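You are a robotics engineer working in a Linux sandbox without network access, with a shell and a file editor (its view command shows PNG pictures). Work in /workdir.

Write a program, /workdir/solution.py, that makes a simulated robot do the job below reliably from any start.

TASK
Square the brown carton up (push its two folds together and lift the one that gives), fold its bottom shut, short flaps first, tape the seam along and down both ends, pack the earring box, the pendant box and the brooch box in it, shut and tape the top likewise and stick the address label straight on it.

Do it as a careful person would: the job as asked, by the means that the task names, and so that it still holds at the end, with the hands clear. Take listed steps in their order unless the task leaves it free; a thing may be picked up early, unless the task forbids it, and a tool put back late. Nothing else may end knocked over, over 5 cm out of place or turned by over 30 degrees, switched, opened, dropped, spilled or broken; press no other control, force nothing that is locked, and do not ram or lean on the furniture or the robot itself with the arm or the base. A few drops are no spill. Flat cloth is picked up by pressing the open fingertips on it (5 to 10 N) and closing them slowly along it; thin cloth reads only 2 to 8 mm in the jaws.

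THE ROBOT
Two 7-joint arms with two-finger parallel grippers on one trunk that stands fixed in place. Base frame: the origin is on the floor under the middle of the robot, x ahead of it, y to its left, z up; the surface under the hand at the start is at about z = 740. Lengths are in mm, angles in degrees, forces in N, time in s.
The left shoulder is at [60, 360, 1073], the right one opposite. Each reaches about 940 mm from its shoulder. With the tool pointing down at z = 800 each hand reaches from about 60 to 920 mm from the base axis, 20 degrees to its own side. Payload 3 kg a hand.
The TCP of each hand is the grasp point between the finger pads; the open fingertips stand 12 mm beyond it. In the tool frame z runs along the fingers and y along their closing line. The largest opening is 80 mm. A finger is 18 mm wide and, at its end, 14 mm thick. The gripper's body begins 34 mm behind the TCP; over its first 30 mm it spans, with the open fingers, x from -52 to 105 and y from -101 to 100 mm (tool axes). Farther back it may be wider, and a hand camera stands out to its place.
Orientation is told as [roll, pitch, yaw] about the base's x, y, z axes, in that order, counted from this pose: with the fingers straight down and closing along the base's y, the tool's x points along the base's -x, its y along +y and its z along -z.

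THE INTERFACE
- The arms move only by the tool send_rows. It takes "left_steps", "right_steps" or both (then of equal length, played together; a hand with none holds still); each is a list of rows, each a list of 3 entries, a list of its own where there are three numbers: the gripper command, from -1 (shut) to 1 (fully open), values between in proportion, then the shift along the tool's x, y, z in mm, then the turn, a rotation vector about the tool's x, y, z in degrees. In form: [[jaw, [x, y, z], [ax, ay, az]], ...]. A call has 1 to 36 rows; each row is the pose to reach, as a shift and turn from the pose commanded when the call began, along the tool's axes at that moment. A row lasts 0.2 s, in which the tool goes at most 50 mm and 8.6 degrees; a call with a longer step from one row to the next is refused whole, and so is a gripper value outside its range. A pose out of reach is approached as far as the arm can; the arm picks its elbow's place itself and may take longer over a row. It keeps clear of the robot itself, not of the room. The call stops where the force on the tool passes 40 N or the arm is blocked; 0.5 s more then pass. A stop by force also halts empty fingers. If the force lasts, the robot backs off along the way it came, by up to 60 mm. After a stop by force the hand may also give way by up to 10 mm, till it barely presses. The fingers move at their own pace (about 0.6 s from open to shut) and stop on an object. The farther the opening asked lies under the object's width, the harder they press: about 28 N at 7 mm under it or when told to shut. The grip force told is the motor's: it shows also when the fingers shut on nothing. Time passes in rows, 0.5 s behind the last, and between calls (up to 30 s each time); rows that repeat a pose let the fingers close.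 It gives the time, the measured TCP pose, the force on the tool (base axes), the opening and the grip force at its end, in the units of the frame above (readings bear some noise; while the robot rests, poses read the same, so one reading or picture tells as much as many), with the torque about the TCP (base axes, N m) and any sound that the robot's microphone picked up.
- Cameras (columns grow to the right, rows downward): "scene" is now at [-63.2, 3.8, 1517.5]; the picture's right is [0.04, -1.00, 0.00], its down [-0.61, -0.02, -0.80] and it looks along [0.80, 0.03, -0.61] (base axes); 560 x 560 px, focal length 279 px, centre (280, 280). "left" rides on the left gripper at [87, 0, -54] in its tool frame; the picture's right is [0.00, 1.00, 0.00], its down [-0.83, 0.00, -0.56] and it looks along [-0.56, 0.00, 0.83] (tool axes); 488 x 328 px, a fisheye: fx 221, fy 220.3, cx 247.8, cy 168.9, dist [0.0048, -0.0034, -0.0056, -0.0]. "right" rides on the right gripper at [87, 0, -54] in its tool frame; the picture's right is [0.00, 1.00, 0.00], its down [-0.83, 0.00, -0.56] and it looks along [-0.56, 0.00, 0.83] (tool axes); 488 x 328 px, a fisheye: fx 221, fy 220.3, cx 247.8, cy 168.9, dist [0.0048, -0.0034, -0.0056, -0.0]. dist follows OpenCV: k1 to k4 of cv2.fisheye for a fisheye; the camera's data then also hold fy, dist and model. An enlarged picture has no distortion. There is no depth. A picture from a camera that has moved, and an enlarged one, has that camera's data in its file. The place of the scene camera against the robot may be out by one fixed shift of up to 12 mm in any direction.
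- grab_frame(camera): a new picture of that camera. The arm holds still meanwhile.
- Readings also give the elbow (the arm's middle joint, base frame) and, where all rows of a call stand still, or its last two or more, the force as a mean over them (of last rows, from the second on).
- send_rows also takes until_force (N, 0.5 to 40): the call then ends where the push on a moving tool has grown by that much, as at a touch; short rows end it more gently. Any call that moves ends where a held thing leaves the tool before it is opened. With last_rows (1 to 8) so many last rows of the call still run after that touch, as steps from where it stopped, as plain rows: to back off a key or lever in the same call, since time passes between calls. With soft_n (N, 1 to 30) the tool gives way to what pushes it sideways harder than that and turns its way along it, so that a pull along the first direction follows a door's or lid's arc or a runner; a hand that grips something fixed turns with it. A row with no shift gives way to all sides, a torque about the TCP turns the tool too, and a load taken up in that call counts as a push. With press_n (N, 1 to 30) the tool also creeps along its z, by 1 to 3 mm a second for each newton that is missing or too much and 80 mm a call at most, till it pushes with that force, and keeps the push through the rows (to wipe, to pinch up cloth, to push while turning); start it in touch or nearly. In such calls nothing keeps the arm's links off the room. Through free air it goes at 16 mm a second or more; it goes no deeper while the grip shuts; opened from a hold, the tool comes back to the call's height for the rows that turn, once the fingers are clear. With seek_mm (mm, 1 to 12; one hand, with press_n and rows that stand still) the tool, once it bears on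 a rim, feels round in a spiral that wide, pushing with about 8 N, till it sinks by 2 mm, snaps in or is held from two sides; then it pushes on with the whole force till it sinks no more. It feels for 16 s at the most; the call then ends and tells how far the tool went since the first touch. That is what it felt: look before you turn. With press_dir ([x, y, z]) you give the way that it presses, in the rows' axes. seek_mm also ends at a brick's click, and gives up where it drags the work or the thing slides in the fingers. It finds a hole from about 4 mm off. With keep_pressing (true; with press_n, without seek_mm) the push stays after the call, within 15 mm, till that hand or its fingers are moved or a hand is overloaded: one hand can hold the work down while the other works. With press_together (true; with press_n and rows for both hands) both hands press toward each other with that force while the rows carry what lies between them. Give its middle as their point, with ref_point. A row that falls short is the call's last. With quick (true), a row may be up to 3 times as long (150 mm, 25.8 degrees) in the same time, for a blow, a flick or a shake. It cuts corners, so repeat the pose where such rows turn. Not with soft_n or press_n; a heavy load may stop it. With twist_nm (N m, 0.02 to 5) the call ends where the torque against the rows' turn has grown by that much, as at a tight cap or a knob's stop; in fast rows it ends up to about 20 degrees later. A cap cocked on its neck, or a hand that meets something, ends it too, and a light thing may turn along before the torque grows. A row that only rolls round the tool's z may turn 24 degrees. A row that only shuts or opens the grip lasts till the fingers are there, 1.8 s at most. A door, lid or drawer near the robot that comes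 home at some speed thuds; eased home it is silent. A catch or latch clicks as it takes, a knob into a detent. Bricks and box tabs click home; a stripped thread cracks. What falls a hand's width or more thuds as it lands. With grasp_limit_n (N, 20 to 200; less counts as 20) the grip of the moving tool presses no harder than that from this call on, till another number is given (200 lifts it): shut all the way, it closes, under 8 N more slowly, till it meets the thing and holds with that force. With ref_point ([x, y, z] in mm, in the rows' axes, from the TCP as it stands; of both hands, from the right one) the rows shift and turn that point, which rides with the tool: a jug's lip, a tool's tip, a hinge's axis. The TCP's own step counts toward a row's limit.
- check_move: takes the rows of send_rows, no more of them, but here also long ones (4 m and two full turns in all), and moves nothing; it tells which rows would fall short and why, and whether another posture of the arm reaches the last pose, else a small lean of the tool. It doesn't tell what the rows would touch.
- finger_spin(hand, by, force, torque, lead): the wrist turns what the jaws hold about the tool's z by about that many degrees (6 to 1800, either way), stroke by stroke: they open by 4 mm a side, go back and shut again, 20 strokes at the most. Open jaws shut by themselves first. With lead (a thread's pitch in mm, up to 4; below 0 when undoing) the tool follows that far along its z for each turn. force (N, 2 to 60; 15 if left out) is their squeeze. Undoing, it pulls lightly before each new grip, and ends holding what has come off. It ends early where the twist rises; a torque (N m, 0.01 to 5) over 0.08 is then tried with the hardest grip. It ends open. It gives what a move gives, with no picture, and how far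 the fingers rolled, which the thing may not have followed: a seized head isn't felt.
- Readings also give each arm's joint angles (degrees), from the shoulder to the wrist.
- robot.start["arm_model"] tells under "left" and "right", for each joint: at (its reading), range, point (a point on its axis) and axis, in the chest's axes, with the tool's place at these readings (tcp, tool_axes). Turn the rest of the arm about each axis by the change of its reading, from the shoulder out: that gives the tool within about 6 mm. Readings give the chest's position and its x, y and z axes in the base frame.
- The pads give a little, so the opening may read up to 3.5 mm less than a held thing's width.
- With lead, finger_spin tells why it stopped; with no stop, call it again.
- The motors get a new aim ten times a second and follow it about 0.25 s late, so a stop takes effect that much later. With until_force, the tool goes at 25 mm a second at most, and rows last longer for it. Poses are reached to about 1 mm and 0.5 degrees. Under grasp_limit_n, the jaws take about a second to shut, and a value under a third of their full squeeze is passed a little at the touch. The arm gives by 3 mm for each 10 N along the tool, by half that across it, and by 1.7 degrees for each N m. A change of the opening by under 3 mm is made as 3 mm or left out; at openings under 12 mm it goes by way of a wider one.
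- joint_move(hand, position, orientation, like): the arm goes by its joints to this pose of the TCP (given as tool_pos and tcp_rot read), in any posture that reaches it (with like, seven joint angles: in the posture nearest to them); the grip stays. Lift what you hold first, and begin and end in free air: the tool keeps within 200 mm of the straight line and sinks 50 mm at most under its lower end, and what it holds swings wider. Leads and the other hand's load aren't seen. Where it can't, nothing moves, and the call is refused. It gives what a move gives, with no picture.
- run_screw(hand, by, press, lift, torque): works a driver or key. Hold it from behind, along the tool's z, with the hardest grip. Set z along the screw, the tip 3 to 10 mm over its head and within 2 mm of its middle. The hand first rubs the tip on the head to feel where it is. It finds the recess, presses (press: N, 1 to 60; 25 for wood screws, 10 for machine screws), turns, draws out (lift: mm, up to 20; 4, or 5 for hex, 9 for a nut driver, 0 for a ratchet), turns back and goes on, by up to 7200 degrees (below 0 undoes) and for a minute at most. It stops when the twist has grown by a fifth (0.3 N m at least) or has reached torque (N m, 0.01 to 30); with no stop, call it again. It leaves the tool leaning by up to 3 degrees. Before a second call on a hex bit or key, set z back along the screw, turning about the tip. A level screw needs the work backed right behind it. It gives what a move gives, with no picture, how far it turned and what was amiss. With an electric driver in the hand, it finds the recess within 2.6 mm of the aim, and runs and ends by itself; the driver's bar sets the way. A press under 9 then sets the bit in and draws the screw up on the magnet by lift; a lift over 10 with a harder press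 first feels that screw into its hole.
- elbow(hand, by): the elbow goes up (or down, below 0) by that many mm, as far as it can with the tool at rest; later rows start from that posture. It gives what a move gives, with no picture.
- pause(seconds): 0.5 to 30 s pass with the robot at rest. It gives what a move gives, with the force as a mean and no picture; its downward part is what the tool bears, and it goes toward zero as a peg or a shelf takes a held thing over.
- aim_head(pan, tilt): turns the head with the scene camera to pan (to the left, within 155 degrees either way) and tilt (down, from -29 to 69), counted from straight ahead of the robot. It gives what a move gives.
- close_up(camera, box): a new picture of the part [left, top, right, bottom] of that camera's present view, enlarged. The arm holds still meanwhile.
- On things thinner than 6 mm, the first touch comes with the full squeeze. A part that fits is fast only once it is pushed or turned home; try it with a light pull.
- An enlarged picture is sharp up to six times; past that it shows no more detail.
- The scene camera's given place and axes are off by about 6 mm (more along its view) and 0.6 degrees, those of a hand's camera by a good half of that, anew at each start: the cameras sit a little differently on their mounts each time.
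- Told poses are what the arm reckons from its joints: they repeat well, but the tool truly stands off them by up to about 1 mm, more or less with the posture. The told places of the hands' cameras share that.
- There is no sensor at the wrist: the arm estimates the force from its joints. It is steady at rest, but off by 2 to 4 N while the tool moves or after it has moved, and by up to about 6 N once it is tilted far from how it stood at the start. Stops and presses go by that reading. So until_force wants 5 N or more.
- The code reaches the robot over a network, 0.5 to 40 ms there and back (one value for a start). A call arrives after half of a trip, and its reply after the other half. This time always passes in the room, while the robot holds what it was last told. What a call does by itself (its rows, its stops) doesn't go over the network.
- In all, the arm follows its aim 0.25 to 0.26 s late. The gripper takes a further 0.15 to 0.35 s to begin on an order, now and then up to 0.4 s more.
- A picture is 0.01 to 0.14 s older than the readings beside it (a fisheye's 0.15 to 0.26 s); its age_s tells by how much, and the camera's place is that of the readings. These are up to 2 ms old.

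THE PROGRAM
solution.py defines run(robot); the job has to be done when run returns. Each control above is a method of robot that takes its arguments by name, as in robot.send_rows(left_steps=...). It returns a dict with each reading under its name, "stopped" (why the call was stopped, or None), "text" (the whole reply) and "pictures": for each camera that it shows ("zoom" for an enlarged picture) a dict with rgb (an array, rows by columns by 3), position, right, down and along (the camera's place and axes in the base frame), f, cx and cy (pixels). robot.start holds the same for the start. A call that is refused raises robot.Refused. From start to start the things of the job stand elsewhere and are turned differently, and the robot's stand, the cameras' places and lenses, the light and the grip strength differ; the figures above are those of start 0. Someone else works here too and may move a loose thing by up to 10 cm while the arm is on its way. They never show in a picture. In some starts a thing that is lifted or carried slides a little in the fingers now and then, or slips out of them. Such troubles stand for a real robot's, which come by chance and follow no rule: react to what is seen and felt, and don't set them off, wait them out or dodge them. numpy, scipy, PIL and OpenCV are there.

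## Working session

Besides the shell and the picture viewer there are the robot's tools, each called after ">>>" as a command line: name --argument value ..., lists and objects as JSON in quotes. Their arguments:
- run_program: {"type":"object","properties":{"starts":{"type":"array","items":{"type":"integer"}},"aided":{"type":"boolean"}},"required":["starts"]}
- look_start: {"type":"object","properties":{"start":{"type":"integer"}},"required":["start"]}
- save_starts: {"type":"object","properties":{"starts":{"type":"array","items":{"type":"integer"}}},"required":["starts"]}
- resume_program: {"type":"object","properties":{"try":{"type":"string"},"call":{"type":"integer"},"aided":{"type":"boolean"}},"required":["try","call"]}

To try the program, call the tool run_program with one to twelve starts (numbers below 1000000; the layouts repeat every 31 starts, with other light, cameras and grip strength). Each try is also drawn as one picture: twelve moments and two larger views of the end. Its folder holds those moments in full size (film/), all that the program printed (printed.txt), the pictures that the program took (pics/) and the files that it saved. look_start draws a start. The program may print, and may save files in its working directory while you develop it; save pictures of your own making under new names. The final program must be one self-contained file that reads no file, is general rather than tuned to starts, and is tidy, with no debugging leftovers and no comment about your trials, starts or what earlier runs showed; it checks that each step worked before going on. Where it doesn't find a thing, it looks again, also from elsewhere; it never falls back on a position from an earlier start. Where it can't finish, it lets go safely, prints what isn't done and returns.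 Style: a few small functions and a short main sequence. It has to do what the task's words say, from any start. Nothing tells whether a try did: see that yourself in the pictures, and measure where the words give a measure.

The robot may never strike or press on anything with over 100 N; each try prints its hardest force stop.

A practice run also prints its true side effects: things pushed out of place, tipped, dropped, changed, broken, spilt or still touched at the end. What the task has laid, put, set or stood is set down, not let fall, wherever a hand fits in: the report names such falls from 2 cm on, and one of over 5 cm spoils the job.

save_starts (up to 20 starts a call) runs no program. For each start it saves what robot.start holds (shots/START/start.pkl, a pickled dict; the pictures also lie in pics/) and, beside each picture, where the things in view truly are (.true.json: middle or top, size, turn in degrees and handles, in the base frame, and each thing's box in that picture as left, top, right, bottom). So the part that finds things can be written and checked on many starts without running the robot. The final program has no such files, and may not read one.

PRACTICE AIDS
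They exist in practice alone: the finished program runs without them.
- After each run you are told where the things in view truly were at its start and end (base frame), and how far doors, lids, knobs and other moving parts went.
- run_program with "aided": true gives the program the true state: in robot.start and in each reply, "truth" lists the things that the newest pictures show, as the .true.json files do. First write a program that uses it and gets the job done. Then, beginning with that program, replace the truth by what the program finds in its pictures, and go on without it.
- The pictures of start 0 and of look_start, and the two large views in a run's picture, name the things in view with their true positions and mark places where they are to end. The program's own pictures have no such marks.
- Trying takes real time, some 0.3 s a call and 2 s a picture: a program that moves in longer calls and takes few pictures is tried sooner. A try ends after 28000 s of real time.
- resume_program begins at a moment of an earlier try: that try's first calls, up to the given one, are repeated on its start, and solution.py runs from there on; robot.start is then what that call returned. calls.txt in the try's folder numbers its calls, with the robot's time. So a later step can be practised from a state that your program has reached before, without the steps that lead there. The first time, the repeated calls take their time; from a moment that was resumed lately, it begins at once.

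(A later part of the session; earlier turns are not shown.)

```bash
cd /workdir && cat dev/p1_see.py
```

```text
# ------------------------------------------------------------------ shapes

def block(centre, half, R=np.eye(3)):
    """A cuboid as one array: its three axes, its middle and its half sizes."""
    return np.vstack([np.transpose(R), centre, half])


def moved(blocks, R, to):
    blocks = np.array(blocks)
    blocks[:, :4] = blocks[:, :4] @ R.T
    blocks[:, 3] += to
    return blocks


def within(blocks, points):
    """Each point in the axes of each block."""
    return np.einsum('bij,pbj->pbi', blocks[:, :3], points[:, None] - blocks[:, 3])


def distance(blocks, points):
    """From each point to each block, below 0 inside."""
    beyond = np.abs(within(blocks, points)) - blocks[:, 4]
    return np.linalg.norm(np.maximum(beyond, 0), axis=2) + np.minimum(beyond.max(axis=2), 0)


def hidden(blocks, points, eye):
    """Whether a block stands between each point and the eye."""
    start = within(blocks, points)
    way = within(blocks, eye[None]) - start + 1e-9
    ends = (np.multiply.outer([-1, 1], blocks[:, 4] - .2)[:, None] - start) / way
    enter, leave = ends.min(axis=0).max(axis=2), ends.max(axis=0).min(axis=2)
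    return ((enter < leave) & (leave > 0) & (enter < 1)).any(axis=1)


def edge_samples(blocks, step):
    """Points on the free edges: the block's number, then in its axes the place, the edge's way and two faces."""
    samples, eye = [], np.eye(3)
    for n, half in enumerate(blocks[:, 4]):
        for k in np.flatnonzero(half > 10):
            spots = np.linspace(-1, 1, max(3, int(2 * half[k] / step))) * (1 - 4 / half[k])
            samples += [[[n] * 3, np.roll([t, a, b], k) * half, eye[k], eye[k - 2] * a, eye[k - 1] * b]
                        for a, b, t in product((-1, 1), (-1, 1), spots)]
    samples = np.array(samples)
    return samples[(distance(blocks, on_blocks(blocks, samples)[0]) < .8).sum(axis=1) == 1]


def on_blocks(blocks, samples):
    """The samples' places, ways and faces in the base frame."""
    own = blocks[samples[:, 0, 0].astype(int)]
    points, *ways = np.einsum('pki,pij->kpj', samples[:, 1:], own[:, :3])
    return points + own[:, 3], *ways


def sleeve(angle, upper, lower):
    """Walls and flaps of the carton about its middle, the seam along x and the flaps' angles from open."""
    side = heading(angle) * 2 * HALF_WIDTH
    corners = [vec(-HALF_LENGTH, -HALF_WIDTH, 0), vec(HALF_LENGTH, -HALF_WIDTH, 0)]
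    corners += [corners[1] + side, corners[0] + side, corners[0]]
    blocks = []
    for n, (p, q) in enumerate(zip(corners, corners[1:])):
        along, half = unit(q - p), np.linalg.norm(q - p) / 2
        out, height = np.cross(along, UP), HALF_HEIGHT - 3.9 * (n % 2)
        middle = (p + q + out * CARD) / 2
        blocks.append(block(middle, (half, CARD / 2, height), np.c_[along, out, UP]))
        for end, fold in ((UP, upper[n]), (-UP, lower)):
            way = end * cos(fold) - out * sin(fold)
            blocks.append(block(middle + end * height + way * FLAP / 2, (half - SLOT, CARD / 2, FLAP / 2),
                                np.c_[along, np.cross(way, along), way]))
    return blocks


def lying_shape(x, y, yaw, angle=2):
    O, X, Y = place(x, y, yaw)
    return moved(sleeve(angle, [0] * 4, 0), np.c_[X, UP, -Y], O + UP * (HALF_WIDTH + CARD))


def standing_shape(rim, x, y, yaw, skew, *flaps):
    """With how far it is out of square, and the angles of its four upper flaps unless they are shut."""
    blocks = sleeve(90 - skew, flaps or [90] * 4, 0 if rim == RIM_BOTTOM_UP else 90)
    return moved(blocks, turn(UP, yaw), vec(x, y, rim - HALF_HEIGHT) - heading(yaw) * HALF_WIDTH * sin(skew))


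def carton_shape(carton, angles):
    (x, y, z), yaw = carton.O, bearing(carton.X)
    return lying_shape(x, y, yaw, *angles) if z == TABLE else standing_shape(z, x, y, yaw, 0, *angles)


def cuboid_shape(size, top, x, y, yaw):
    return block(vec(x, y, top - size[2] / 2), np.divide(size, 2), turn(UP, yaw))[None]


def hand_shape(pose):
    fingers = [block((0, s * (pose.jaw / 2 + half), z), (9, half, length))
               for s in (-1, 1) for half, z, length in ((7, -2, 14), (12, -25, 9))]
    body = [block((0, 0, -49), (22, 101, 15)), block((0, 0, -82), (31, 101, 18)),
            block((-41, 0, -61), (11, 25, 19)), block((62, 0, -66), (43, 14, 18)), block((0, 0, -180), (48, 48, 80))]
    return moved(fingers + body, pose.R, pose.p)


# ----------------------------------------------------------------- cameras

class View:
    """A picture, with the error of its camera's mount (mm and degrees, in the mount's axes)."""

    def __init__(self, picture, error, hand=None):
        self.picture, self.error, self.maps = picture, error, {}
        self.eye = vec(*picture['position'])
        self.mount = hand.R if hand else np.eye(3)
        self.screen = hand_shape(hand)[:5] + np.outer([0, 0, 0, 0, 1], [2, 2, 2]) if hand else None
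        self.rgb = picture['rgb'].astype(np.float32)
        tone = cv2.GaussianBlur(np.log(self.rgb + 20), (0, 0), .9)
        self.slopes = [cv2.Sobel(tone, cv2.CV_32F, 1 - k, k) / 8 for k in (0, 1)]

    def project(self, points, error=None):
        error, pic = self.error if error is None else error, self.picture
        twist = Rotation.from_rotvec(self.mount @ error[3:], degrees=True).as_matrix()
        seen = (points - self.eye - self.mount @ error[:3]) @ twist @ np.c_[pic['right'], pic['down'], pic['along']]
        off = np.hypot(seen[..., 0], seen[..., 1]) + 1e-9
        if pic.get('model') == 'fisheye':
            angle = np.arctan2(off, seen[..., 2])
            radius = angle * np.polyval([*pic['dist'][::-1], 1], np.minimum(angle, 1.4) ** 2)
        else:
            radius = off / np.maximum(seen[..., 2], 1)
        return (seen[..., :2] * (radius / off)[..., None] * [pic['f'], pic.get('fy', pic['f'])]
                + [pic['cx'] - .5, pic['cy'] - .5])

    def read(self, image, pixels):
        pixels = pixels.astype(np.float32)
        return cv2.remap(image, pixels[..., 0], pixels[..., 1], cv2.INTER_LINEAR)

    def visible(self, blocks, samples):
        """The samples in view, their pixels, their normals, and 1 or -1 where those lead onto or off a lit top."""
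        points, ways, one, other = on_blocks(blocks, samples)
        pixels = self.project(points)
        inside = ((pixels > 4) & (pixels < np.subtract(self.rgb.shape[1::-1], 5))).all(axis=1)
        inside &= ~hidden(blocks if self.screen is None else np.vstack([blocks, self.screen]), points, self.eye)
        normals = (self.project(points + ways) - pixels)[:, ::-1] * [1, -1]
        normals /= np.linalg.norm(normals, axis=1, keepdims=True) + 1e-9
        inwards = -other * (one[:, 2:] > .8) - one * (other[:, 2:] > .8)
        lit = np.sign(((self.project(points + inwards) - pixels) * normals).sum(axis=1))
        return samples[inside], pixels[inside], normals[inside], lit[inside]

    def scale(self, point):
        """Pixels to a mm at that point."""
        return self.picture['f'] / np.linalg.norm(point - self.eye)

    def colours(self, points):
        return self.read(self.rgb, self.project(points))

    def plan(self, z, corner, size):
        """The picture as seen from above on the plane z, a pixel to a mm, rows along x."""
        return self.colours(np.dstack([*np.indices(size), np.zeros(size)]) + vec(*corner, z))

    def edge_strength(self, pixels, normals, lit):
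        """From 0 to 1: how clear an edge with each normal is at that row of pixels."""
        dx, dy = (self.read(slope, pixels) for slope in self.slopes)
        nx, ny = normals.T[:, :, None, None]
        across, along = dx * nx + dy * ny, dx * ny - dy * nx
        clear = np.maximum(np.linalg.norm(across, axis=2) - np.linalg.norm(along, axis=2), 0)
        clear *= across.sum(axis=2) * lit[:, None] >= 0
        return clear / (clear + .05)

    def edge_maps(self, blur):
        """Edge strengths for normals 15 degrees apart, widened by blur pixels."""
        if blur not in self.maps:
            pixels = np.dstack(np.indices(self.rgb.shape[:2])[::-1])
            maps = (self.edge_strength(pixels, heading(a)[None, :2], vec(1)) for a in range(0, 360, 15))
            self.maps[blur] = np.array([cv2.GaussianBlur(cv2.dilate(m, np.ones((blur,) * 2)), (0, 0), blur / 3)
                                        for m in maps])
        return self.maps[blur]

    def search(self, shape, pose, reach, index=2, changes=(0,)):
        """The pose that meets most edges, up to reach mm away and with one of its numbers changed."""
        step = np.clip(reach / 10, 2, 6)
        grid = np.array([(x, y, 0) for x, y in product(np.arange(-reach, reach + 1, step), repeat=2)])
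        maps, best = self.edge_maps(int(step * self.scale(vec(*pose[:2], TABLE)) / 2) * 2 + 1), (-np.inf, pose)
        for change in changes:
            tried = pose + np.eye(len(pose))[index] * change
            blocks = shape(*tried)
            samples, _, normals, lit = self.visible(blocks, edge_samples(blocks, 14))
            pixels = self.project(on_blocks(blocks, samples)[0] + grid[:, None]).round().astype(int)
            u, v = np.clip(pixels, 0, np.subtract(self.rgb.shape[1::-1], 1)).transpose(2, 0, 1)
            way = np.round(bearing(normals.T) / 15).astype(int) % 24
            strength = np.maximum(maps[way, v, u] * (lit >= 0), maps[way - 12, v, u] * (lit <= 0))
            score = (strength - .3) @ (1 + abs(lit))
            if score.max() > best[0]:
                best = score.max(), np.r_[tried[:2] + grid[score.argmax(), :2], tried[2:]]
        return best[1]

    def match(self, blocks, reach):
        """Pairs each visible edge sample with the likeliest edge of the picture within reach mm."""
        samples, pixels, normals, lit = self.visible(blocks, edge_samples(blocks, 7))
        if not len(samples):
            return Match(samples, pixels, normals, lit, lit, lit)
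        span = max(2., reach * self.scale(blocks[0, 3]))
        offsets = np.arange(-span, span + .1, .25)
        line = pixels[:, None] + normals[:, None] * offsets[:, None]
        tangents = (normals[:, ::-1] * [1, -1])[:, None]
        strength = np.mean([self.edge_strength(line + tangents * k, normals, lit) for k in (-2, 0, 2)], axis=0)
        strength = cv2.GaussianBlur(strength, (7, 1), 0)
        peaks = np.zeros_like(strength)
        peaks[:, 1:-1] = strength[:, 1:-1] * (strength[:, 1:-1] >= np.maximum(strength[:, :-2], strength[:, 2:]))
        pick = np.arange(len(samples)), (peaks * np.exp(-(offsets / span) ** 2)).argmax(axis=1)
        off = offsets[pick[1]] / span
        return Match(samples, line[pick], normals, peaks[pick] * (1 + abs(lit)) / np.sqrt(1 + (2.5 * off) ** 2),
                     (peaks[pick] > .25) & (abs(off) < .7), lit != 0)


def refine(shape, pose, views, errors=(), tops=1):
    """Fits a shape's pose, and the given camera errors, to the views' edges.

    Also gives the share of edges that are met, in which those of lit tops count tops times.
    """
    n, first = len(pose), np.concatenate([pose, *errors])
    usual = np.r_[pose, np.zeros(6 * len(errors))]
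    spread = np.r_[[20, 20, 10], [6] * (n - 3), [6, 6, 6, .4, .4, .4] * len(errors)]

    def unpack(values):
        for k, error in enumerate(errors):
            error[:] = values[n + 6 * k:n + 6 * k + 6]
        return shape(*values[:n])

    def misses(values):
        blocks = unpack(values)
        return np.concatenate([(values - usual) / spread] + [
            ((view.project(on_blocks(blocks, m.samples)[0]) - m.pixels) * m.normals).sum(axis=1) * m.weight / 2
            for view, m in zip(views, matches)])
    values = first
    for reach in (8, 8, 6, 4, 3, 2, 2):
        matches = [view.match(unpack(values), reach) for view in views]
        values = least_squares(misses, values, x_scale=spread, max_nfev=3).x
    unpack(values)
    met, worth = np.hstack([(m.met, np.where(m.lit, tops, 1)) for m in matches])
    return values[:n], met @ worth / max(worth.sum(), 20 * tops)


def tint(rgb):
    """Red over green and green over blue, which shade does not change."""
    return -np.diff(np.log(rgb + 2), axis=-1)


def peaks(image, count, least):
    """The highest places of an image, at least 30 pixels apart."""
    image, least = image.copy(), max(least, image.max() / 3)
    for _ in range(count):
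        peak = np.unravel_index(image.argmax(), image.shape)
        if image[peak] > least:
            yield np.array(peak, float)
        cv2.circle(image, (int(peak[1]), int(peak[0])), 30, -9, -1)


# ------------------------------------------------------------------ seeing

class Eyes:
    """Finds things with the three cameras. The arms are parked when a search begins."""

    def __init__(self, arms):
        self.arms, self.robot = arms, arms.robot
        self.errors = {camera: np.zeros(6) for camera in ('scene', LEFT, RIGHT)}
        self.wide = View(self.robot.start['pictures']['scene'], self.errors['scene'])
        self.table = None
        self.feeder = np.empty((0, 5, 3))

    def head(self, point, radius):
        half = radius * self.wide.scale(point)
        middle = np.clip(self.wide.project(point), half, len(self.wide.rgb) - half - 1)
        box = np.r_[middle - half, middle + half].round().astype(int).tolist()
        return View(self.robot.close_up(camera='scene', box=box)['pictures']['zoom'], self.errors['scene'])

    def hand(self, hand):
        self.arms.now.update(self.robot.pause(seconds=.5))
        picture = self.robot.grab_frame(camera=hand)['pictures'][hand]
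        return View(picture, self.errors[hand], self.arms.measured(hand, self.arms.width(hand)))

    def looks(self, point, radius):
        """Views of a place: from the head, then from a free hand above it."""
        yield self.head(point, radius)
        hand = LEFT if point[1] > -100 or self.arms.holding[RIGHT] else RIGHT
        for x, y in ((540, 30), (620, 150)):
            if not self.arms.holding[hand]:
                self.arms.travel({hand: Pose(vec(x, point[1] + SIDE[hand] * y, 1060), DOWN, 80)}, 1040)
                view = self.hand(hand)
                self.arms.park(hand)
                yield view

    def calibrate(self, flat):
        """Finds the errors of the cameras' mounts from several views of the flat carton."""
        x, y, _ = flat.O + flat.X * 75
        stations = {RIGHT: [(x - 60, y, 970, 180, 0), (x, y - 80, 970, -90, 0), (x - 30, y + 60, 930, 110, 0)],
                    LEFT: [(x - 130, max(y + 130, -90), 990, 180, 15), (x - 60, max(y + 200, -70), 970, 100, 20)]}
        views = []
        for hand, stops in stations.items():
            for *p, camera, lean in stops:
                self.arms.travel({hand: Pose(vec(*p), axes(leaning(-EY, lean), heading(camera)), 80)}, 970)
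                views.append(self.hand(hand))
            self.arms.park(hand)
        views.append(self.head(vec(x, y, TABLE), 270))
        for error in self.errors.values():
            error[:] = 0
        seen = [view.search(lying_shape, vec(*flat.O[:2], bearing(flat.X)), 40, 2, (-2, 0, 2)) for view in views]
        pose = np.median(seen[:-1], axis=0)
        self.errors['scene'][:2] = pose[:2] - seen[-1][:2]
        pose, share = refine(lying_shape, pose, views, self.errors.values())
        return share > .75 and np.ptp(seen[:-1], axis=0).max() < 25

    def lying(self, guess, last):
        """The carton on its front wall and the angle of its short walls, which was last."""
        for view in self.looks(guess.O + guess.X * 60 + UP * 40, 330):
            for reach, turns, angles in ((20, range(-4, 5, 2), range(2, 100, 3)), (150, range(-39, 40, 3), last)):
                pose = view.search(lying_shape, vec(*guess.O[:2], bearing(guess.X), 0), 20, 3, angles)
                pose = view.search(lying_shape, pose, reach, 2, turns)
                pose, share = refine(lying_shape, view.search(lying_shape, pose, 6, 3, range(-4, 5)), [view])
                if share > .6:
                    return place(*pose[:3]), pose[3:]
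        raise Failed('the lying carton is not to be seen')

    def standing(self, guess, flaps):
        """The standing carton and the angles of its upper flaps, which are expected near flaps."""
        shape = partial(standing_shape, guess.O[2])
        for view in self.looks(guess.O - UP * 40, 230):
            for reach, turns, swing in ((20, range(-6, 7, 2), 20), (120, range(-90, 91, 4), 90)):
                pose = view.search(shape, vec(*guess.O[:2], bearing(guess.X), 0, *flaps), reach, 2, turns)
                for k in range(4, len(pose)):
                    pose = view.search(shape, pose, 0, k, [a for a in range(-swing, swing + 1, 5) if pose[k] + a < 105])
                fits = [refine(shape, view.search(shape, pose, 10, 2, [change]), [view]) for change in (-3, 0, 3)]
                pose, share = max(fits, key=lambda fit: fit[1])
                if share > .55:
                    return place(*pose[:3], guess.O[2]), pose[4:]
        raise Failed('the standing carton is not to be seen')

    def tape_length(self, carton):
        """How far the tape goes down the near end, or 0 where it does not cover the whole seam."""
        O, X, Y = carton
        view, depths = self.head(O - UP * 40, 230), np.arange(10, 70, 2)

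        def taped(line):
            redness = tint(view.colours(line + np.multiply.outer([-60, -9, 9, 60], Y)[:, None]))[..., 0]
            return redness[1:3].min(axis=0) - redness[[0, 3]].mean(axis=0) > .12
        if taped(O + UP * 2 + np.outer(range(-100, 101, 5), X)).mean() < .9:
            return 0
        return depths[0] + 2 * np.argmin([*taped(O + UP * 2 - X * (HALF_LENGTH + CARD) - np.outer(depths, UP)), False])

    def find_table(self):
        """The near and the left edge of the table."""
        plan = self.head(vec(680, 150, TABLE), 400).plan(TABLE, (470, -50), (450, 570))
        tone = np.log(cv2.GaussianBlur(plan, (0, 0), 1.5) + 20)
        front = 4 + int(np.quantile((tone[8:200, :220] - tone[:192, :220]).mean(axis=2), .25, axis=1).argmax())
        steps = np.quantile(np.linalg.norm(tone[front:, 208:] - tone[front:, 200:-8], axis=2), .15, axis=0)
        self.table = Table(470 + front, 154 + int(np.argmax(steps > steps.max() / 2)))

    def cuboid(self, view, size, top, likeness, turns):
        """The x, y and yaw of a cuboid with the right edges and the right colour on its top, or None."""
        corner, shape = vec(self.table.front, -280), partial(cuboid_shape, size, top)
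        wood = view.plan(TABLE, corner + (20, 280), (320, 180)).reshape(-1, 3)
        plan = cv2.GaussianBlur(view.plan(top, corner, (450, self.table.left + 262)), (0, 0), 1.5)
        like = likeness(plan, np.median(wood[wood.any(axis=1)], axis=0)).astype(np.float32)
        like[:, -1] = 0
        like = cv2.morphologyEx(like, cv2.MORPH_TOPHAT, np.ones((1, 150)))      # drops the wide placard
        inner, outer = (cv2.blur(like, (int(side),) * 2, borderType=cv2.BORDER_CONSTANT)
                        for side in (min(size[:2]) * .7, max(size[:2]) * 2.4))
        best = .66, None
        for peak in peaks((inner - outer)[:360], 6, .12):
            pose, share = refine(shape, view.search(shape, vec(*corner + peak, 0), 20, 2, turns), [view], tops=3)
            colour = view.read(inner, (pose[:2] - corner)[None, None, ::-1])[0, 0]
            if top == FEEDER_TOP or not hidden(self.feeder, vec(*pose[:2], top)[None], view.eye)[0]:
                best = max(best, (share * min(1, 2.5 * colour), pose), key=lambda fit: fit[0])
        return best[1]

    def box(self, view, name):
        kind = BOXES[name]

        def likeness(rgb, wood):
            red, green = tint(wood) + kind.tint
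            expected = np.minimum(rgb[..., 2:] * np.exp([red + green, green, 0]), 255)
            off = np.linalg.norm(tint(rgb) - tint(expected), axis=2)
            return np.exp(-(off / .11) ** 2) * (rgb[..., 1] > 1.15 * wood[1])
        return self.cuboid(view, kind.size, TABLE + kind.size[2], likeness, range(0, 180, 6))

    def boxes(self, names):
        """The x, y and yaw of each named box on the table."""
        found = {}
        for view in self.looks(vec(720, 100, TABLE), 360):
            poses = {name: self.box(view, name) for name in names if name not in found}
            found.update({name: pose for name, pose in poses.items() if pose is not None})
            if len(found) == len(names):
                return {name: found[name] for name in names}
        raise Failed('not to be seen: ' + ', '.join(name for name in names if name not in found))

    def box_below(self, hand, name, guess):
        """A box as the hand that is about to take it sees it."""
        view, shape = self.hand(hand), lambda *at: box_shape(name, at)
        pose, share = refine(shape, view.search(shape, guess, 12, 2, range(-8, 9, 2)), [view], tops=3)
        check(share > .66, f'the {name} is no longer where it was')
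        return pose

    def label(self):
        """The label on its feeder, X pointing away from the end that overhangs."""
        def likeness(rgb, wood):
            return rgb.min(axis=2) > min(1.9 * wood[1], 225)
        for view in self.looks(vec(820, 120, FEEDER_TOP), 280):
            pose = self.cuboid(view, LABEL, FEEDER_TOP, likeness, range(-48, 49, 4))
            if pose is not None:
                self.feeder = feeder_shape(place(*pose, FEEDER_TOP))
                return place(*pose, FEEDER_TOP)
        raise Failed('the label is not to be seen')

    def label_on(self, carton):
        """The label on the carton's left flap, or None."""
        middle = carton.O + carton.Y * 35 + UP * 2
        view, shape = self.head(middle, 150), partial(cuboid_shape, LABEL, middle[2])
        pose = view.search(shape, vec(*middle[:2], bearing(carton.X)), 40, 2, range(-30, 31, 2))
        pose, share = refine(shape, pose, [view])
        return place(*pose, middle[2]) if share > .75 else None

    def gun_below(self):
        """From the right hand: where to take the lying tape gun, X pointing to its roller, or None."""
        view, corner, parts = self.hand(RIGHT), vec(480, -800), {}
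        for part, z in (('handle', 785), ('hub', 798)):
            r, g, b = view.plan(z, corner, (540, 470)).transpose(2, 0, 1)
            red = ((r > 2.3 * g) & (r > 2 * b) & (r > 50)).astype(np.uint8)
            count, numbers = cv2.connectedComponents(cv2.morphologyEx(red, cv2.MORPH_OPEN, np.ones((5, 5))))
            for blob in sorted((np.argwhere(numbers == k) + corner for k in range(1, count)), key=len):
                if len(blob) > 600:
                    spread, ways = np.linalg.eigh(np.cov(blob.T))
                    if (spread[1] > 5 * spread[0]) == (part == 'handle'):
                        parts[part] = vec(*blob.mean(axis=0), 0), vec(*ways[:, 1], 0)
        if len(parts) < 2:
            return None
        (middle, along), (hub, _) = parts['handle'], parts['hub']
        along *= np.sign((hub - middle) @ along)
        return Place(middle + along * ((hub - middle) @ along - 60) + UP * 769, along, np.cross(UP, along))

    def gun(self):
        """The tape gun; the right hand ends above it."""
        for x, y in ((680, -550), (640, -450), (640, -650), (760, -500)):
            self.arms.travel({RIGHT: Pose(vec(x, y, 1020), DOWN, 52)}, 1020)
            gun = self.gun_below()
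            for _ in range(4 if gun else 0):
                self.arms.move({RIGHT: Pose(vec(min(gun.O[0] + 20, 760), gun.O[1], 970), axes(-UP, -gun.X), 52)})
                last, gun = gun, self.gun_below()
                if not gun:
                    break
                if np.linalg.norm(gun.O - last.O) < 15:
                    return gun
        raise Failed('the tape gun is not to be seen')
```

```bash
cd /workdir && cat dev/p2_do.py
```

```text
# ---------------------------------------------------------------- squaring

def drag_flat(arms, flat, goal, spots):
    """Slides the flat carton, towards the robot first, under the fingertips of each hand at its spot along it."""
    def pressing(at, hand, up=0):
        height, lean = (16.5, 10) if hand == LEFT else (19.5, 0)
        return Pose(at.O + at.X * spots[hand] + UP * (height + up), axes(leaning(at.X, lean), at.X), 60)
    arms.travel({hand: pressing(flat, hand, 20) for hand in spots}, 900)
    arms.move({hand: pressing(flat, hand) for hand in spots}, 4)
    nearer = flat._replace(O=vec(goal.O[0], *flat.O[1:]))
    arms.move({hand: [pressing(nearer, hand), pressing(goal, hand)] for hand in spots}, 10, 2)
    arms.move({hand: pressing(goal, hand, 20) for hand in spots}, 5)


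def raise_fold(arms, flat):
    """Pushes the two folds together and lifts the right one, which gives."""
    O, X, Y = flat

    def hands(angle, push):
        lean = np.clip(angle - 20, 0, 42)
        R = axes(leaning(X, lean), X)
        left = O + X * (push - HALF_LENGTH) + UP * (1.5 + lean * .155) - R @ vec(9, 0, 12)
        right = (O + X * (HALF_LENGTH + 9 - push + 2 * HALF_WIDTH * cos(angle) + CARD * sin(angle))
                 + UP * (14 + 2 * HALF_WIDTH * max(0, sin(angle) - .035)))
        return Pose(left, R, 80), Pose(right, axes(-UP, X), 80)
    left, right = hands(0, -8)
    arms.travel({LEFT: shifted(left, UP * 30), RIGHT: shifted(right, UP * 30)}, 900)
    arms.move({LEFT: left, RIGHT: right}, 10)
    arms.move(both([hands(0, 13)] * 3), 4)
    arms.move(both(hands(a, np.interp(a, [8, 20, 40, 80], [13, 7, 3, 2])) for a in range(4, 77, 4)), 6)
    arms.move({RIGHT: [hands(a, -1)[1] for a in range(68, 19, -8)]}, 10)
    arms.move({RIGHT: shifted(arms.aim[RIGHT], X * 15 + UP * 10), LEFT: shifted(arms.aim[LEFT], UP * 15 - X * 8)}, 10)


def break_creases(arms, flat, rest):
    """Bends the walls past square, so that they spring back less."""
    O, X, Y = flat

    def stop(angle, push=2):
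        lean = np.clip(angle - 22, 20, 58)
        R = axes(leaning(X, lean), X)
        height = 2 + max(18 * sin(lean), 61 * sin(lean) - 46 * cos(lean) + 5)
        wall = ((height - CARD) * cos(angle) - CARD) / sin(angle) - HALF_LENGTH
        return Pose(O + X * (wall + push) + UP * height - R @ vec(9, 0, 12), R, 80)

    def straddle(angle, press):
        wall = X * cos(angle) + UP * sin(angle)
        fold = O + X * HALF_LENGTH + UP * CARD + wall * (2 * HALF_WIDTH - press)
        fingers, half = leaning(-X, min(50, 90 - angle / 2)), max(angle, 80) / 2
        return Pose(fold + fingers * ((18 * cos(half) - CARD) / sin(half) - 12), axes(fingers, -Y), 36)
    grip = straddle(rest, 0)
    arms.travel({RIGHT: shifted(grip, X * 20 + UP * 50), LEFT: shifted(stop(rest), UP * 20 - X * 8)}, 0)
    arms.move({RIGHT: [shifted(grip, X * 15), grip], LEFT: stop(rest, 0)}, 10)
    arms.move(both((stop(a), straddle(a, np.interp(a, [60, 80], [0, 3]))) for a in range(30, 81, 10)), 8, 4)
    arms.move({LEFT: stop(86), RIGHT: straddle(86, 4)}, 4)
    press = 4
    for _ in range(3):      # the table's friction takes over from the left hand
        press += np.clip((24 - arms.force(RIGHT)[2]) / 3, -3, 4)
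        arms.move({RIGHT: straddle(86, press)}, 3)
    arms.shift(LEFT, (UP - X) * 30, 10)
    arms.shift(LEFT, UP * 130 - X * 150, 35)
    for a in (95, 105, 115, 125, 135):
        arms.move({RIGHT: straddle(a, np.interp(a, [95, 135], [press, 2]))}, 8, 4)
    arms.move({RIGHT: [straddle(a, -2) for a in range(125, 74, -10)]}, 10, 4)
    arms.shift(RIGHT, (X + UP * .7) * 45, 10)


def both(pairs):
    """Pairs of left and right poses as ways for the two hands."""
    return dict(zip((LEFT, RIGHT), zip(*pairs)))


def palms(left, right, across, slant=0):
    """Level hands whose fingertips touch two points from either side; across runs from left to right."""
    towards_robot = np.cross(across, UP)
    turns = [axes(way * cos(slant) - towards_robot * sin(slant), towards_robot) for way in (across, -across)]
    return [Pose(point - R @ vec(9 * (slant > 0), 0, 12), R, 16) for point, R in zip((left, right), turns)]


def roll_over(arms, across, middle, lift, goal):
    """Lifts what the hands squeeze, turns its near side up and sets its middle down at goal."""
    held = arms.aim[LEFT], arms.aim[RIGHT]

    def carried(angle, at, gap=0):
        Q = turn(across, -angle)
        return [Pose(at + Q @ (p - middle - R[:, 2] * gap), Q @ R, jaw) for p, R, jaw in held]
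    top, over = middle + UP * lift, vec(goal[0], goal[1], middle[2] + lift)
    arms.move(both([carried(0, top)] + [carried(90 * k, top + (over - top) * k) for k in np.arange(1, 19) / 18]), 12)
    arms.move(both([carried(90, goal + UP * 8)]), 12)
    arms.move(both([carried(90, goal), carried(90, goal, 12)]), 3)
    arms.move(both([carried(90, goal, 40)]), 12)


def stand_up(arms, flat, rest, goal):
    """Squeezes the lying sleeve square and stands it on its top flaps."""
    O, X, Y = flat

    def squeeze(angle, push):
        wall, out = X * cos(angle) + UP * sin(angle), X * sin(angle) - UP * cos(angle)
        left = O + UP * CARD - X * (HALF_LENGTH - push) + wall * 97 - out * CARD - UP * 21.5
        right = O + UP * CARD + X * (HALF_LENGTH - push) + wall * 143 + out * CARD - UP * 21.5
        return palms(left + UP * 43, right, X)
    left, right = squeeze(rest, -35)
    arms.travel({LEFT: left, RIGHT: right}, 930)
    arms.move(both([squeeze(rest, -5)]), 15)
    arms.move(both([squeeze(rest, 1)] + [squeeze(a, 2) for a in np.linspace(rest, 90, 5)[1:]] + [squeeze(90, 8)]), 4)
    roll_over(arms, X, O + UP * (CARD + HALF_WIDTH), 85, vec(*goal, RIM_BOTTOM_UP - HALF_HEIGHT + 1))


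def flip(arms, carton):
    """Turns the carton from bottom up to upright, in two quarter turns by its long walls."""
    O, X, Y = carton
    end, wall = HALF_LENGTH + CARD, HALF_WIDTH + CARD
    middle = vec(O[0], O[1], RIM_BOTTOM_UP - HALF_HEIGHT)
    on_end = vec(O[0] + 35, O[1], TABLE + end)
    upright = vec(O[0], O[1], RIM_UPRIGHT - HALF_HEIGHT)
    for start, grip, lift, goal in ((middle, middle, 65, on_end), (on_end, on_end - X * 30 + UP * 10, 40, upright)):
        def squeeze(push):
            return palms(grip + Y * (wall - push), grip - Y * (wall - push), -Y, 20)
        arms.travel(dict(zip((LEFT, RIGHT), squeeze(-35))), 900)
        arms.move(both([squeeze(-5)]), 15)
        arms.move(both([squeeze(7)]), 3)
        roll_over(arms, -Y, start, lift, goal + UP * .5)


# ------------------------------------------------------------------- flaps

def folding(crease, inwards, camera, angle, radius, lean, jaw, finger=1):
    """The pose in which the leading (1) or trailing (-1) fingertip holds a flap at an angle from upright."""
    fingers = leaning(inwards, lean)
    closing = inwards * cos(lean) + UP * sin(lean)
    outer = UP * sin(angle) - inwards * cos(angle)
    tip = crease + radius * (inwards * sin(angle) + UP * cos(angle)) + outer * (CARD + 6.75 * abs(closing @ outer))
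    return Pose(tip - closing * finger * (jaw / 2 + 6.75) - fingers * 12, axes(fingers, camera), jaw)


def fold_short_flaps(arms, carton, furthest=174):
    """Both at once, far past level, from where they spring back to level. The seam lies across the table."""
    O, X, Y = carton

    def hands(angle):
        return [folding(O + end * HALF_LENGTH - UP * 3.9, -end, -Y, angle, 38, min(45, (190 - angle) * .7), 64)
                for end in (-X, X)]
    left, right = hands(-25)
    arms.travel({LEFT: shifted(left, UP * 40 - X * 45), RIGHT: shifted(right, UP * 40 + X * 45)}, O[2] + 110)
    arms.move(both([(left, right)]), 20)
    arms.move(both(hands(a) for a in [*range(0, 161, 10), furthest, furthest]), 5, 4)
    arms.move(both(hands(a) for a in range(150, 69, -20)), 6, 4)
    arms.move({LEFT: shifted(arms.aim[LEFT], UP * 80 - X * 50), RIGHT: shifted(arms.aim[RIGHT], UP * 80 + X * 50)})


def spread_long_flaps(arms, carton):
    """Bends both long flaps outwards, to let a hand in. The seam points ahead."""
    O, X, Y = carton

    def hands(angle):
        return [folding(O + side * (HALF_WIDTH + CARD), side, -X, angle, 56, -35, 56, -1) for side in (Y, -Y)]
    left, right = hands(-8)
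    arms.travel({LEFT: shifted(left, UP * 45), RIGHT: shifted(right, UP * 45)}, O[2] + 130)
    arms.move(both([(left, right)]), 12)
    arms.move(both(hands(a) for a in range(0, 101, 10)), 6)
    arms.move({hand: shifted(arms.aim[hand], UP * 110) for hand in SIDE}, 12)


def fold_long_flaps(arms, carton, spread):
    """Both at once, to level; they spring back half way. The seam points ahead."""
    O, X, Y = carton

    def hands(angle):
        return [folding(O + side * HALF_WIDTH + X * 15, -side, -X, angle, 45, 48, 70) for side in (Y, -Y)]
    left, right = hands(-spread - 22)
    arms.travel({LEFT: shifted(left, (UP + Y) * 45), RIGHT: shifted(right, (UP - Y) * 45)}, O[2] + 110)
    arms.move(both([(left, right)]), 15)
    arms.move(both(hands(a) for a in [*np.arange(-spread, 91, 10), 98]), 6)
    arms.move(both(hands(a) for a in (75, 55, 35)), 10)
    arms.move({LEFT: shifted(arms.aim[LEFT], (UP + Y) * 45), RIGHT: shifted(arms.aim[RIGHT], (UP - Y) * 45)})


def swivel(arms, carton, flaps, goal):
    """Pinches the flap that is to face left and slides the carton to goal."""
    sides = [-carton.Y, carton.X, carton.Y, -carton.X]
    across = int(abs(goal.X[1]) > .7)
    n = max((across, across + 2), key=lambda n: sides[n] @ heading(135))
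    along = UP * cos(flaps[n]) - sides[n] * sin(flaps[n])
    crease = carton.O + sides[n] * ((HALF_WIDTH, HALF_LENGTH)[across] + CARD / 2) - UP * 3.9 * across
    pinch = Pose(crease + along * 66, axes(-along, np.cross(sides[n], UP)), 44)
    arms.travel({LEFT: shifted(pinch, along * 45)}, carton.O[2] + 120)
    arms.move({LEFT: pinch}, 12)
    check(1 < arms.grip(LEFT, 0) < 6, 'the flap is not between the fingers')
    angle, way = wrap(bearing(-goal.X if across else goal.Y) - bearing(sides[n])), []
    for k in np.arange(1, 25) / 24:
        Q, middle = turn(UP, angle * k), carton.O + (goal.O - carton.O) * k
        way.append(Pose(middle + Q @ (pinch.p - carton.O) + UP * min(1, 12 * (1 - k)), Q @ pinch.R, 0))
    arms.move({LEFT: way}, 10)
    arms.grip(LEFT, 30)
    arms.shift(LEFT, Q @ along * 45)


# ---------------------------------------------------- taking, putting down

def take(arms, hand, pose, jaw, width, beside=0):
    """Goes down beside a pose, then to it, and shuts the fingers to jaw on a thing of that width."""
    arms.move({hand: shifted(pose, beside + UP * 35)}, 20)
    arms.move({hand: [shifted(pose, beside), pose]}, 5, until_force=10)
    check(abs(arms.grip(hand, jaw) - width) < 4 and arms.holding[hand], 'the fingers hold nothing of the right width')
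    arms.source[hand] = pose
    arms.shift(hand, UP * 15, 8)


def put_down(arms, hand, pose, height):
    shut = pose._replace(jaw=arms.aim[hand].jaw)
    arms.move({hand: arms.route(hand, shifted(shut, UP * 25), height)}, 25)
    arms.attempt({hand: shifted(shut, UP * .5)}, 5, until_force=10)
    arms.grip(hand, pose.jaw)
    arms.shift(hand, UP * 70)


# ------------------------------------------------------------------ taping

def on_gun(gun, back=0):
    return Pose(gun.O - gun.X * back, axes(leaning(gun.X, GUN_TILT), -gun.X), 44)


def slide_gun(arms, gun, by):
    """Draws the lying gun nearer, or pushes it back, by the end of its handle."""
    take(arms, RIGHT, on_gun(gun, 100), 0, 22)
    put_down(arms, RIGHT, on_gun(gun, 100 + by), 0)


def gun_at(carton, x, z, tilt, y=0):
    """The right hand's pose with the gun's roller x along the seam and z over the shut flaps."""
    O, X, Y = carton
    handle = UP * cos(tilt) - X * sin(tilt)
    return Pose(O + X * x + Y * y + UP * (z + 2) + handle * 169 + np.cross(Y, handle) * 36,
                axes(Y * cos(GUN_TILT - 1) - handle * sin(GUN_TILT - 1), handle), 0)


def hold_long_flaps(arms, carton):
    """The left fingers get astride both long flaps and press them down."""
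    O, X, Y = carton

    def astride(angle, press=0):
        return Pose(O - X * 80 + UP * (12 + CARD + 60 * cos(angle) - press), axes(-UP, -X),
                    min(80, 2 * (HALF_WIDTH - 60 * sin(angle) + CARD * cos(angle))))
    arms.travel({LEFT: astride(30, -25)}, O[2] + 110)
    arms.move({LEFT: [astride(a) for a in range(30, 91, 4)] + [astride(90, 10)]}, 5)
    check(arms.force(LEFT)[2] < 26, 'the long flaps do not go down')


def tape_seam(arms, carton):
    """Up the far end, along the seam and down the near end, while the left hand holds the flaps down."""
    O, X, Y = carton

    def gun(*at):
        return gun_at(carton, *at)
    arms.move({RIGHT: [gun(60, 20, 0, -200), gun(134, 0, -1, -110), gun(134, -41, -1)]}, 25)
    arms.move({RIGHT: gun(113, -40, -1)}, 4)
    arms.move({RIGHT: gun(104, 2, -1)}, 4)
    arms.move({RIGHT: [gun(107, 22, -1), gun(102, 22, 1), gun(98, 14, 3), gun(90, 11, 3), gun(40, 11, 3)]}, 4, 3)
    check(arms.width(RIGHT) < 25, 'the roller is caught at the far edge')
    arms.shift(LEFT, UP * 30, 6)
    arms.shift(LEFT, Y * 170 + UP * 20, 35)
    arms.move({RIGHT: [gun(10, 10, 12), gun(-100, 10, 12), gun(-105, 9, 35)]}, 6, 5)
    R = axes(leaning(-Y, 30), Y)
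    hold = Pose(O + X * 30 + Y * 45 + UP * 2 - R @ vec(-9, 0, 12), R, 80)
    arms.move({LEFT: [shifted(hold, UP * 50), shifted(hold, UP * 8)]}, 20)
    arms.move({LEFT: shifted(hold, -UP * 6)}, 4)
    arms.move({RIGHT: [gun(-112, 10, 45), gun(-120, 9, 55), gun(-127, 3, 62), gun(-129, -5, 66), gun(-127, -11, 72)]}, 4, 3)
    arms.move({RIGHT: gun(-121, -11, 74)}, 4, 3)
    arms.move({RIGHT: gun(-118, -35, 74)}, 4, 3)
    arms.move({RIGHT: [gun(-118, -35, 60), gun(-112, -35, 38)]}, 4, 3)
    arms.move({RIGHT: gun(-150, -37, 38)}, 4)
    arms.move({RIGHT: gun(-150, 0, 15, -150), LEFT: shifted(hold, UP * 50)}, 15)


# --------------------------------------------------------------- labelling

def pinching(tip, along, slope, jaw):
    """Fingers one above the other that point along a level way and slope down to tip."""
    fingers = leaning(along, 90 - slope)
    return Pose(tip - fingers * 12, axes(fingers, np.cross(UP, along)), jaw)


def take_label(arms, label):
    """Pinches the end that overhangs the feeder and peels the label off."""
    tip = label.O - label.X * 42

    def at(back, up, jaw):
        return pinching(tip - label.X * back + UP * up, label.X, 42, jaw)
    arms.travel({LEFT: at(40, 50, 34)}, 960)
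    arms.move({LEFT: [at(30, 8, 34), at(0, 2, 34)]}, 8)
    arms.attempt({LEFT: [at(0, 2 + k, 34 - 4.25 * k) for k in range(1, 9)]})     # it may come off with a jerk
    arms.grip(LEFT, 0)
    arms.move({LEFT: [at(2, 30, 0), at(12, 55, 0), at(35, 100, 0)]}, 5)


def lay_label(arms, carton):
    """Sets the label's free end on the left flap and lays the rest down, while the right hand holds the carton."""
    O, X, Y = carton
    end = O + UP * 2 + X * 57 + Y * 33

    def at(rise, slope, above=0, jaw=0):
        return pinching(end + (UP * sin(rise) - X * cos(rise)) * 98 + UP * above, X, slope, jaw)
    hold = Pose(O + X * 70 - Y * 45 + UP * 4 - leaning(Y, 30) * 12, axes(leaning(Y, 30), X), 0)
    arms.travel({LEFT: at(42, 30, 25), RIGHT: shifted(hold, UP * 15)}, 1000)
    arms.move({RIGHT: shifted(hold, -UP * 6)}, 4)
    arms.move({LEFT: [at(42, 30), at(30, 30), at(18, 38), at(9, 45)]}, 5, 3)
    arms.holding[LEFT] = False
    arms.move({LEFT: at(9, 45, 5, 14)}, 1)
    arms.shift(LEFT, -X * 40, 3)
    arms.move({hand: shifted(arms.aim[hand], UP * 60) for hand in SIDE}, 10)


def dab_label(arms, label):
    """Presses the label on all over with the right fingertips."""
    def at(x, up, jaw):
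        return Pose(label.O + label.X * x + UP * (12 + up), axes(-UP, -label.X), jaw)
    arms.travel({RIGHT: at(46, 15, 0)}, 950)
    for jaw, way in ((0, 1), (22, -1), (44, 1)):
        arms.move({RIGHT: [at(x * way, up, jaw) for x in np.linspace(46, -46, 6) for up in (6, -5, -5, -5, 6)]}, 8)
    arms.shift(RIGHT, UP * 50)
```

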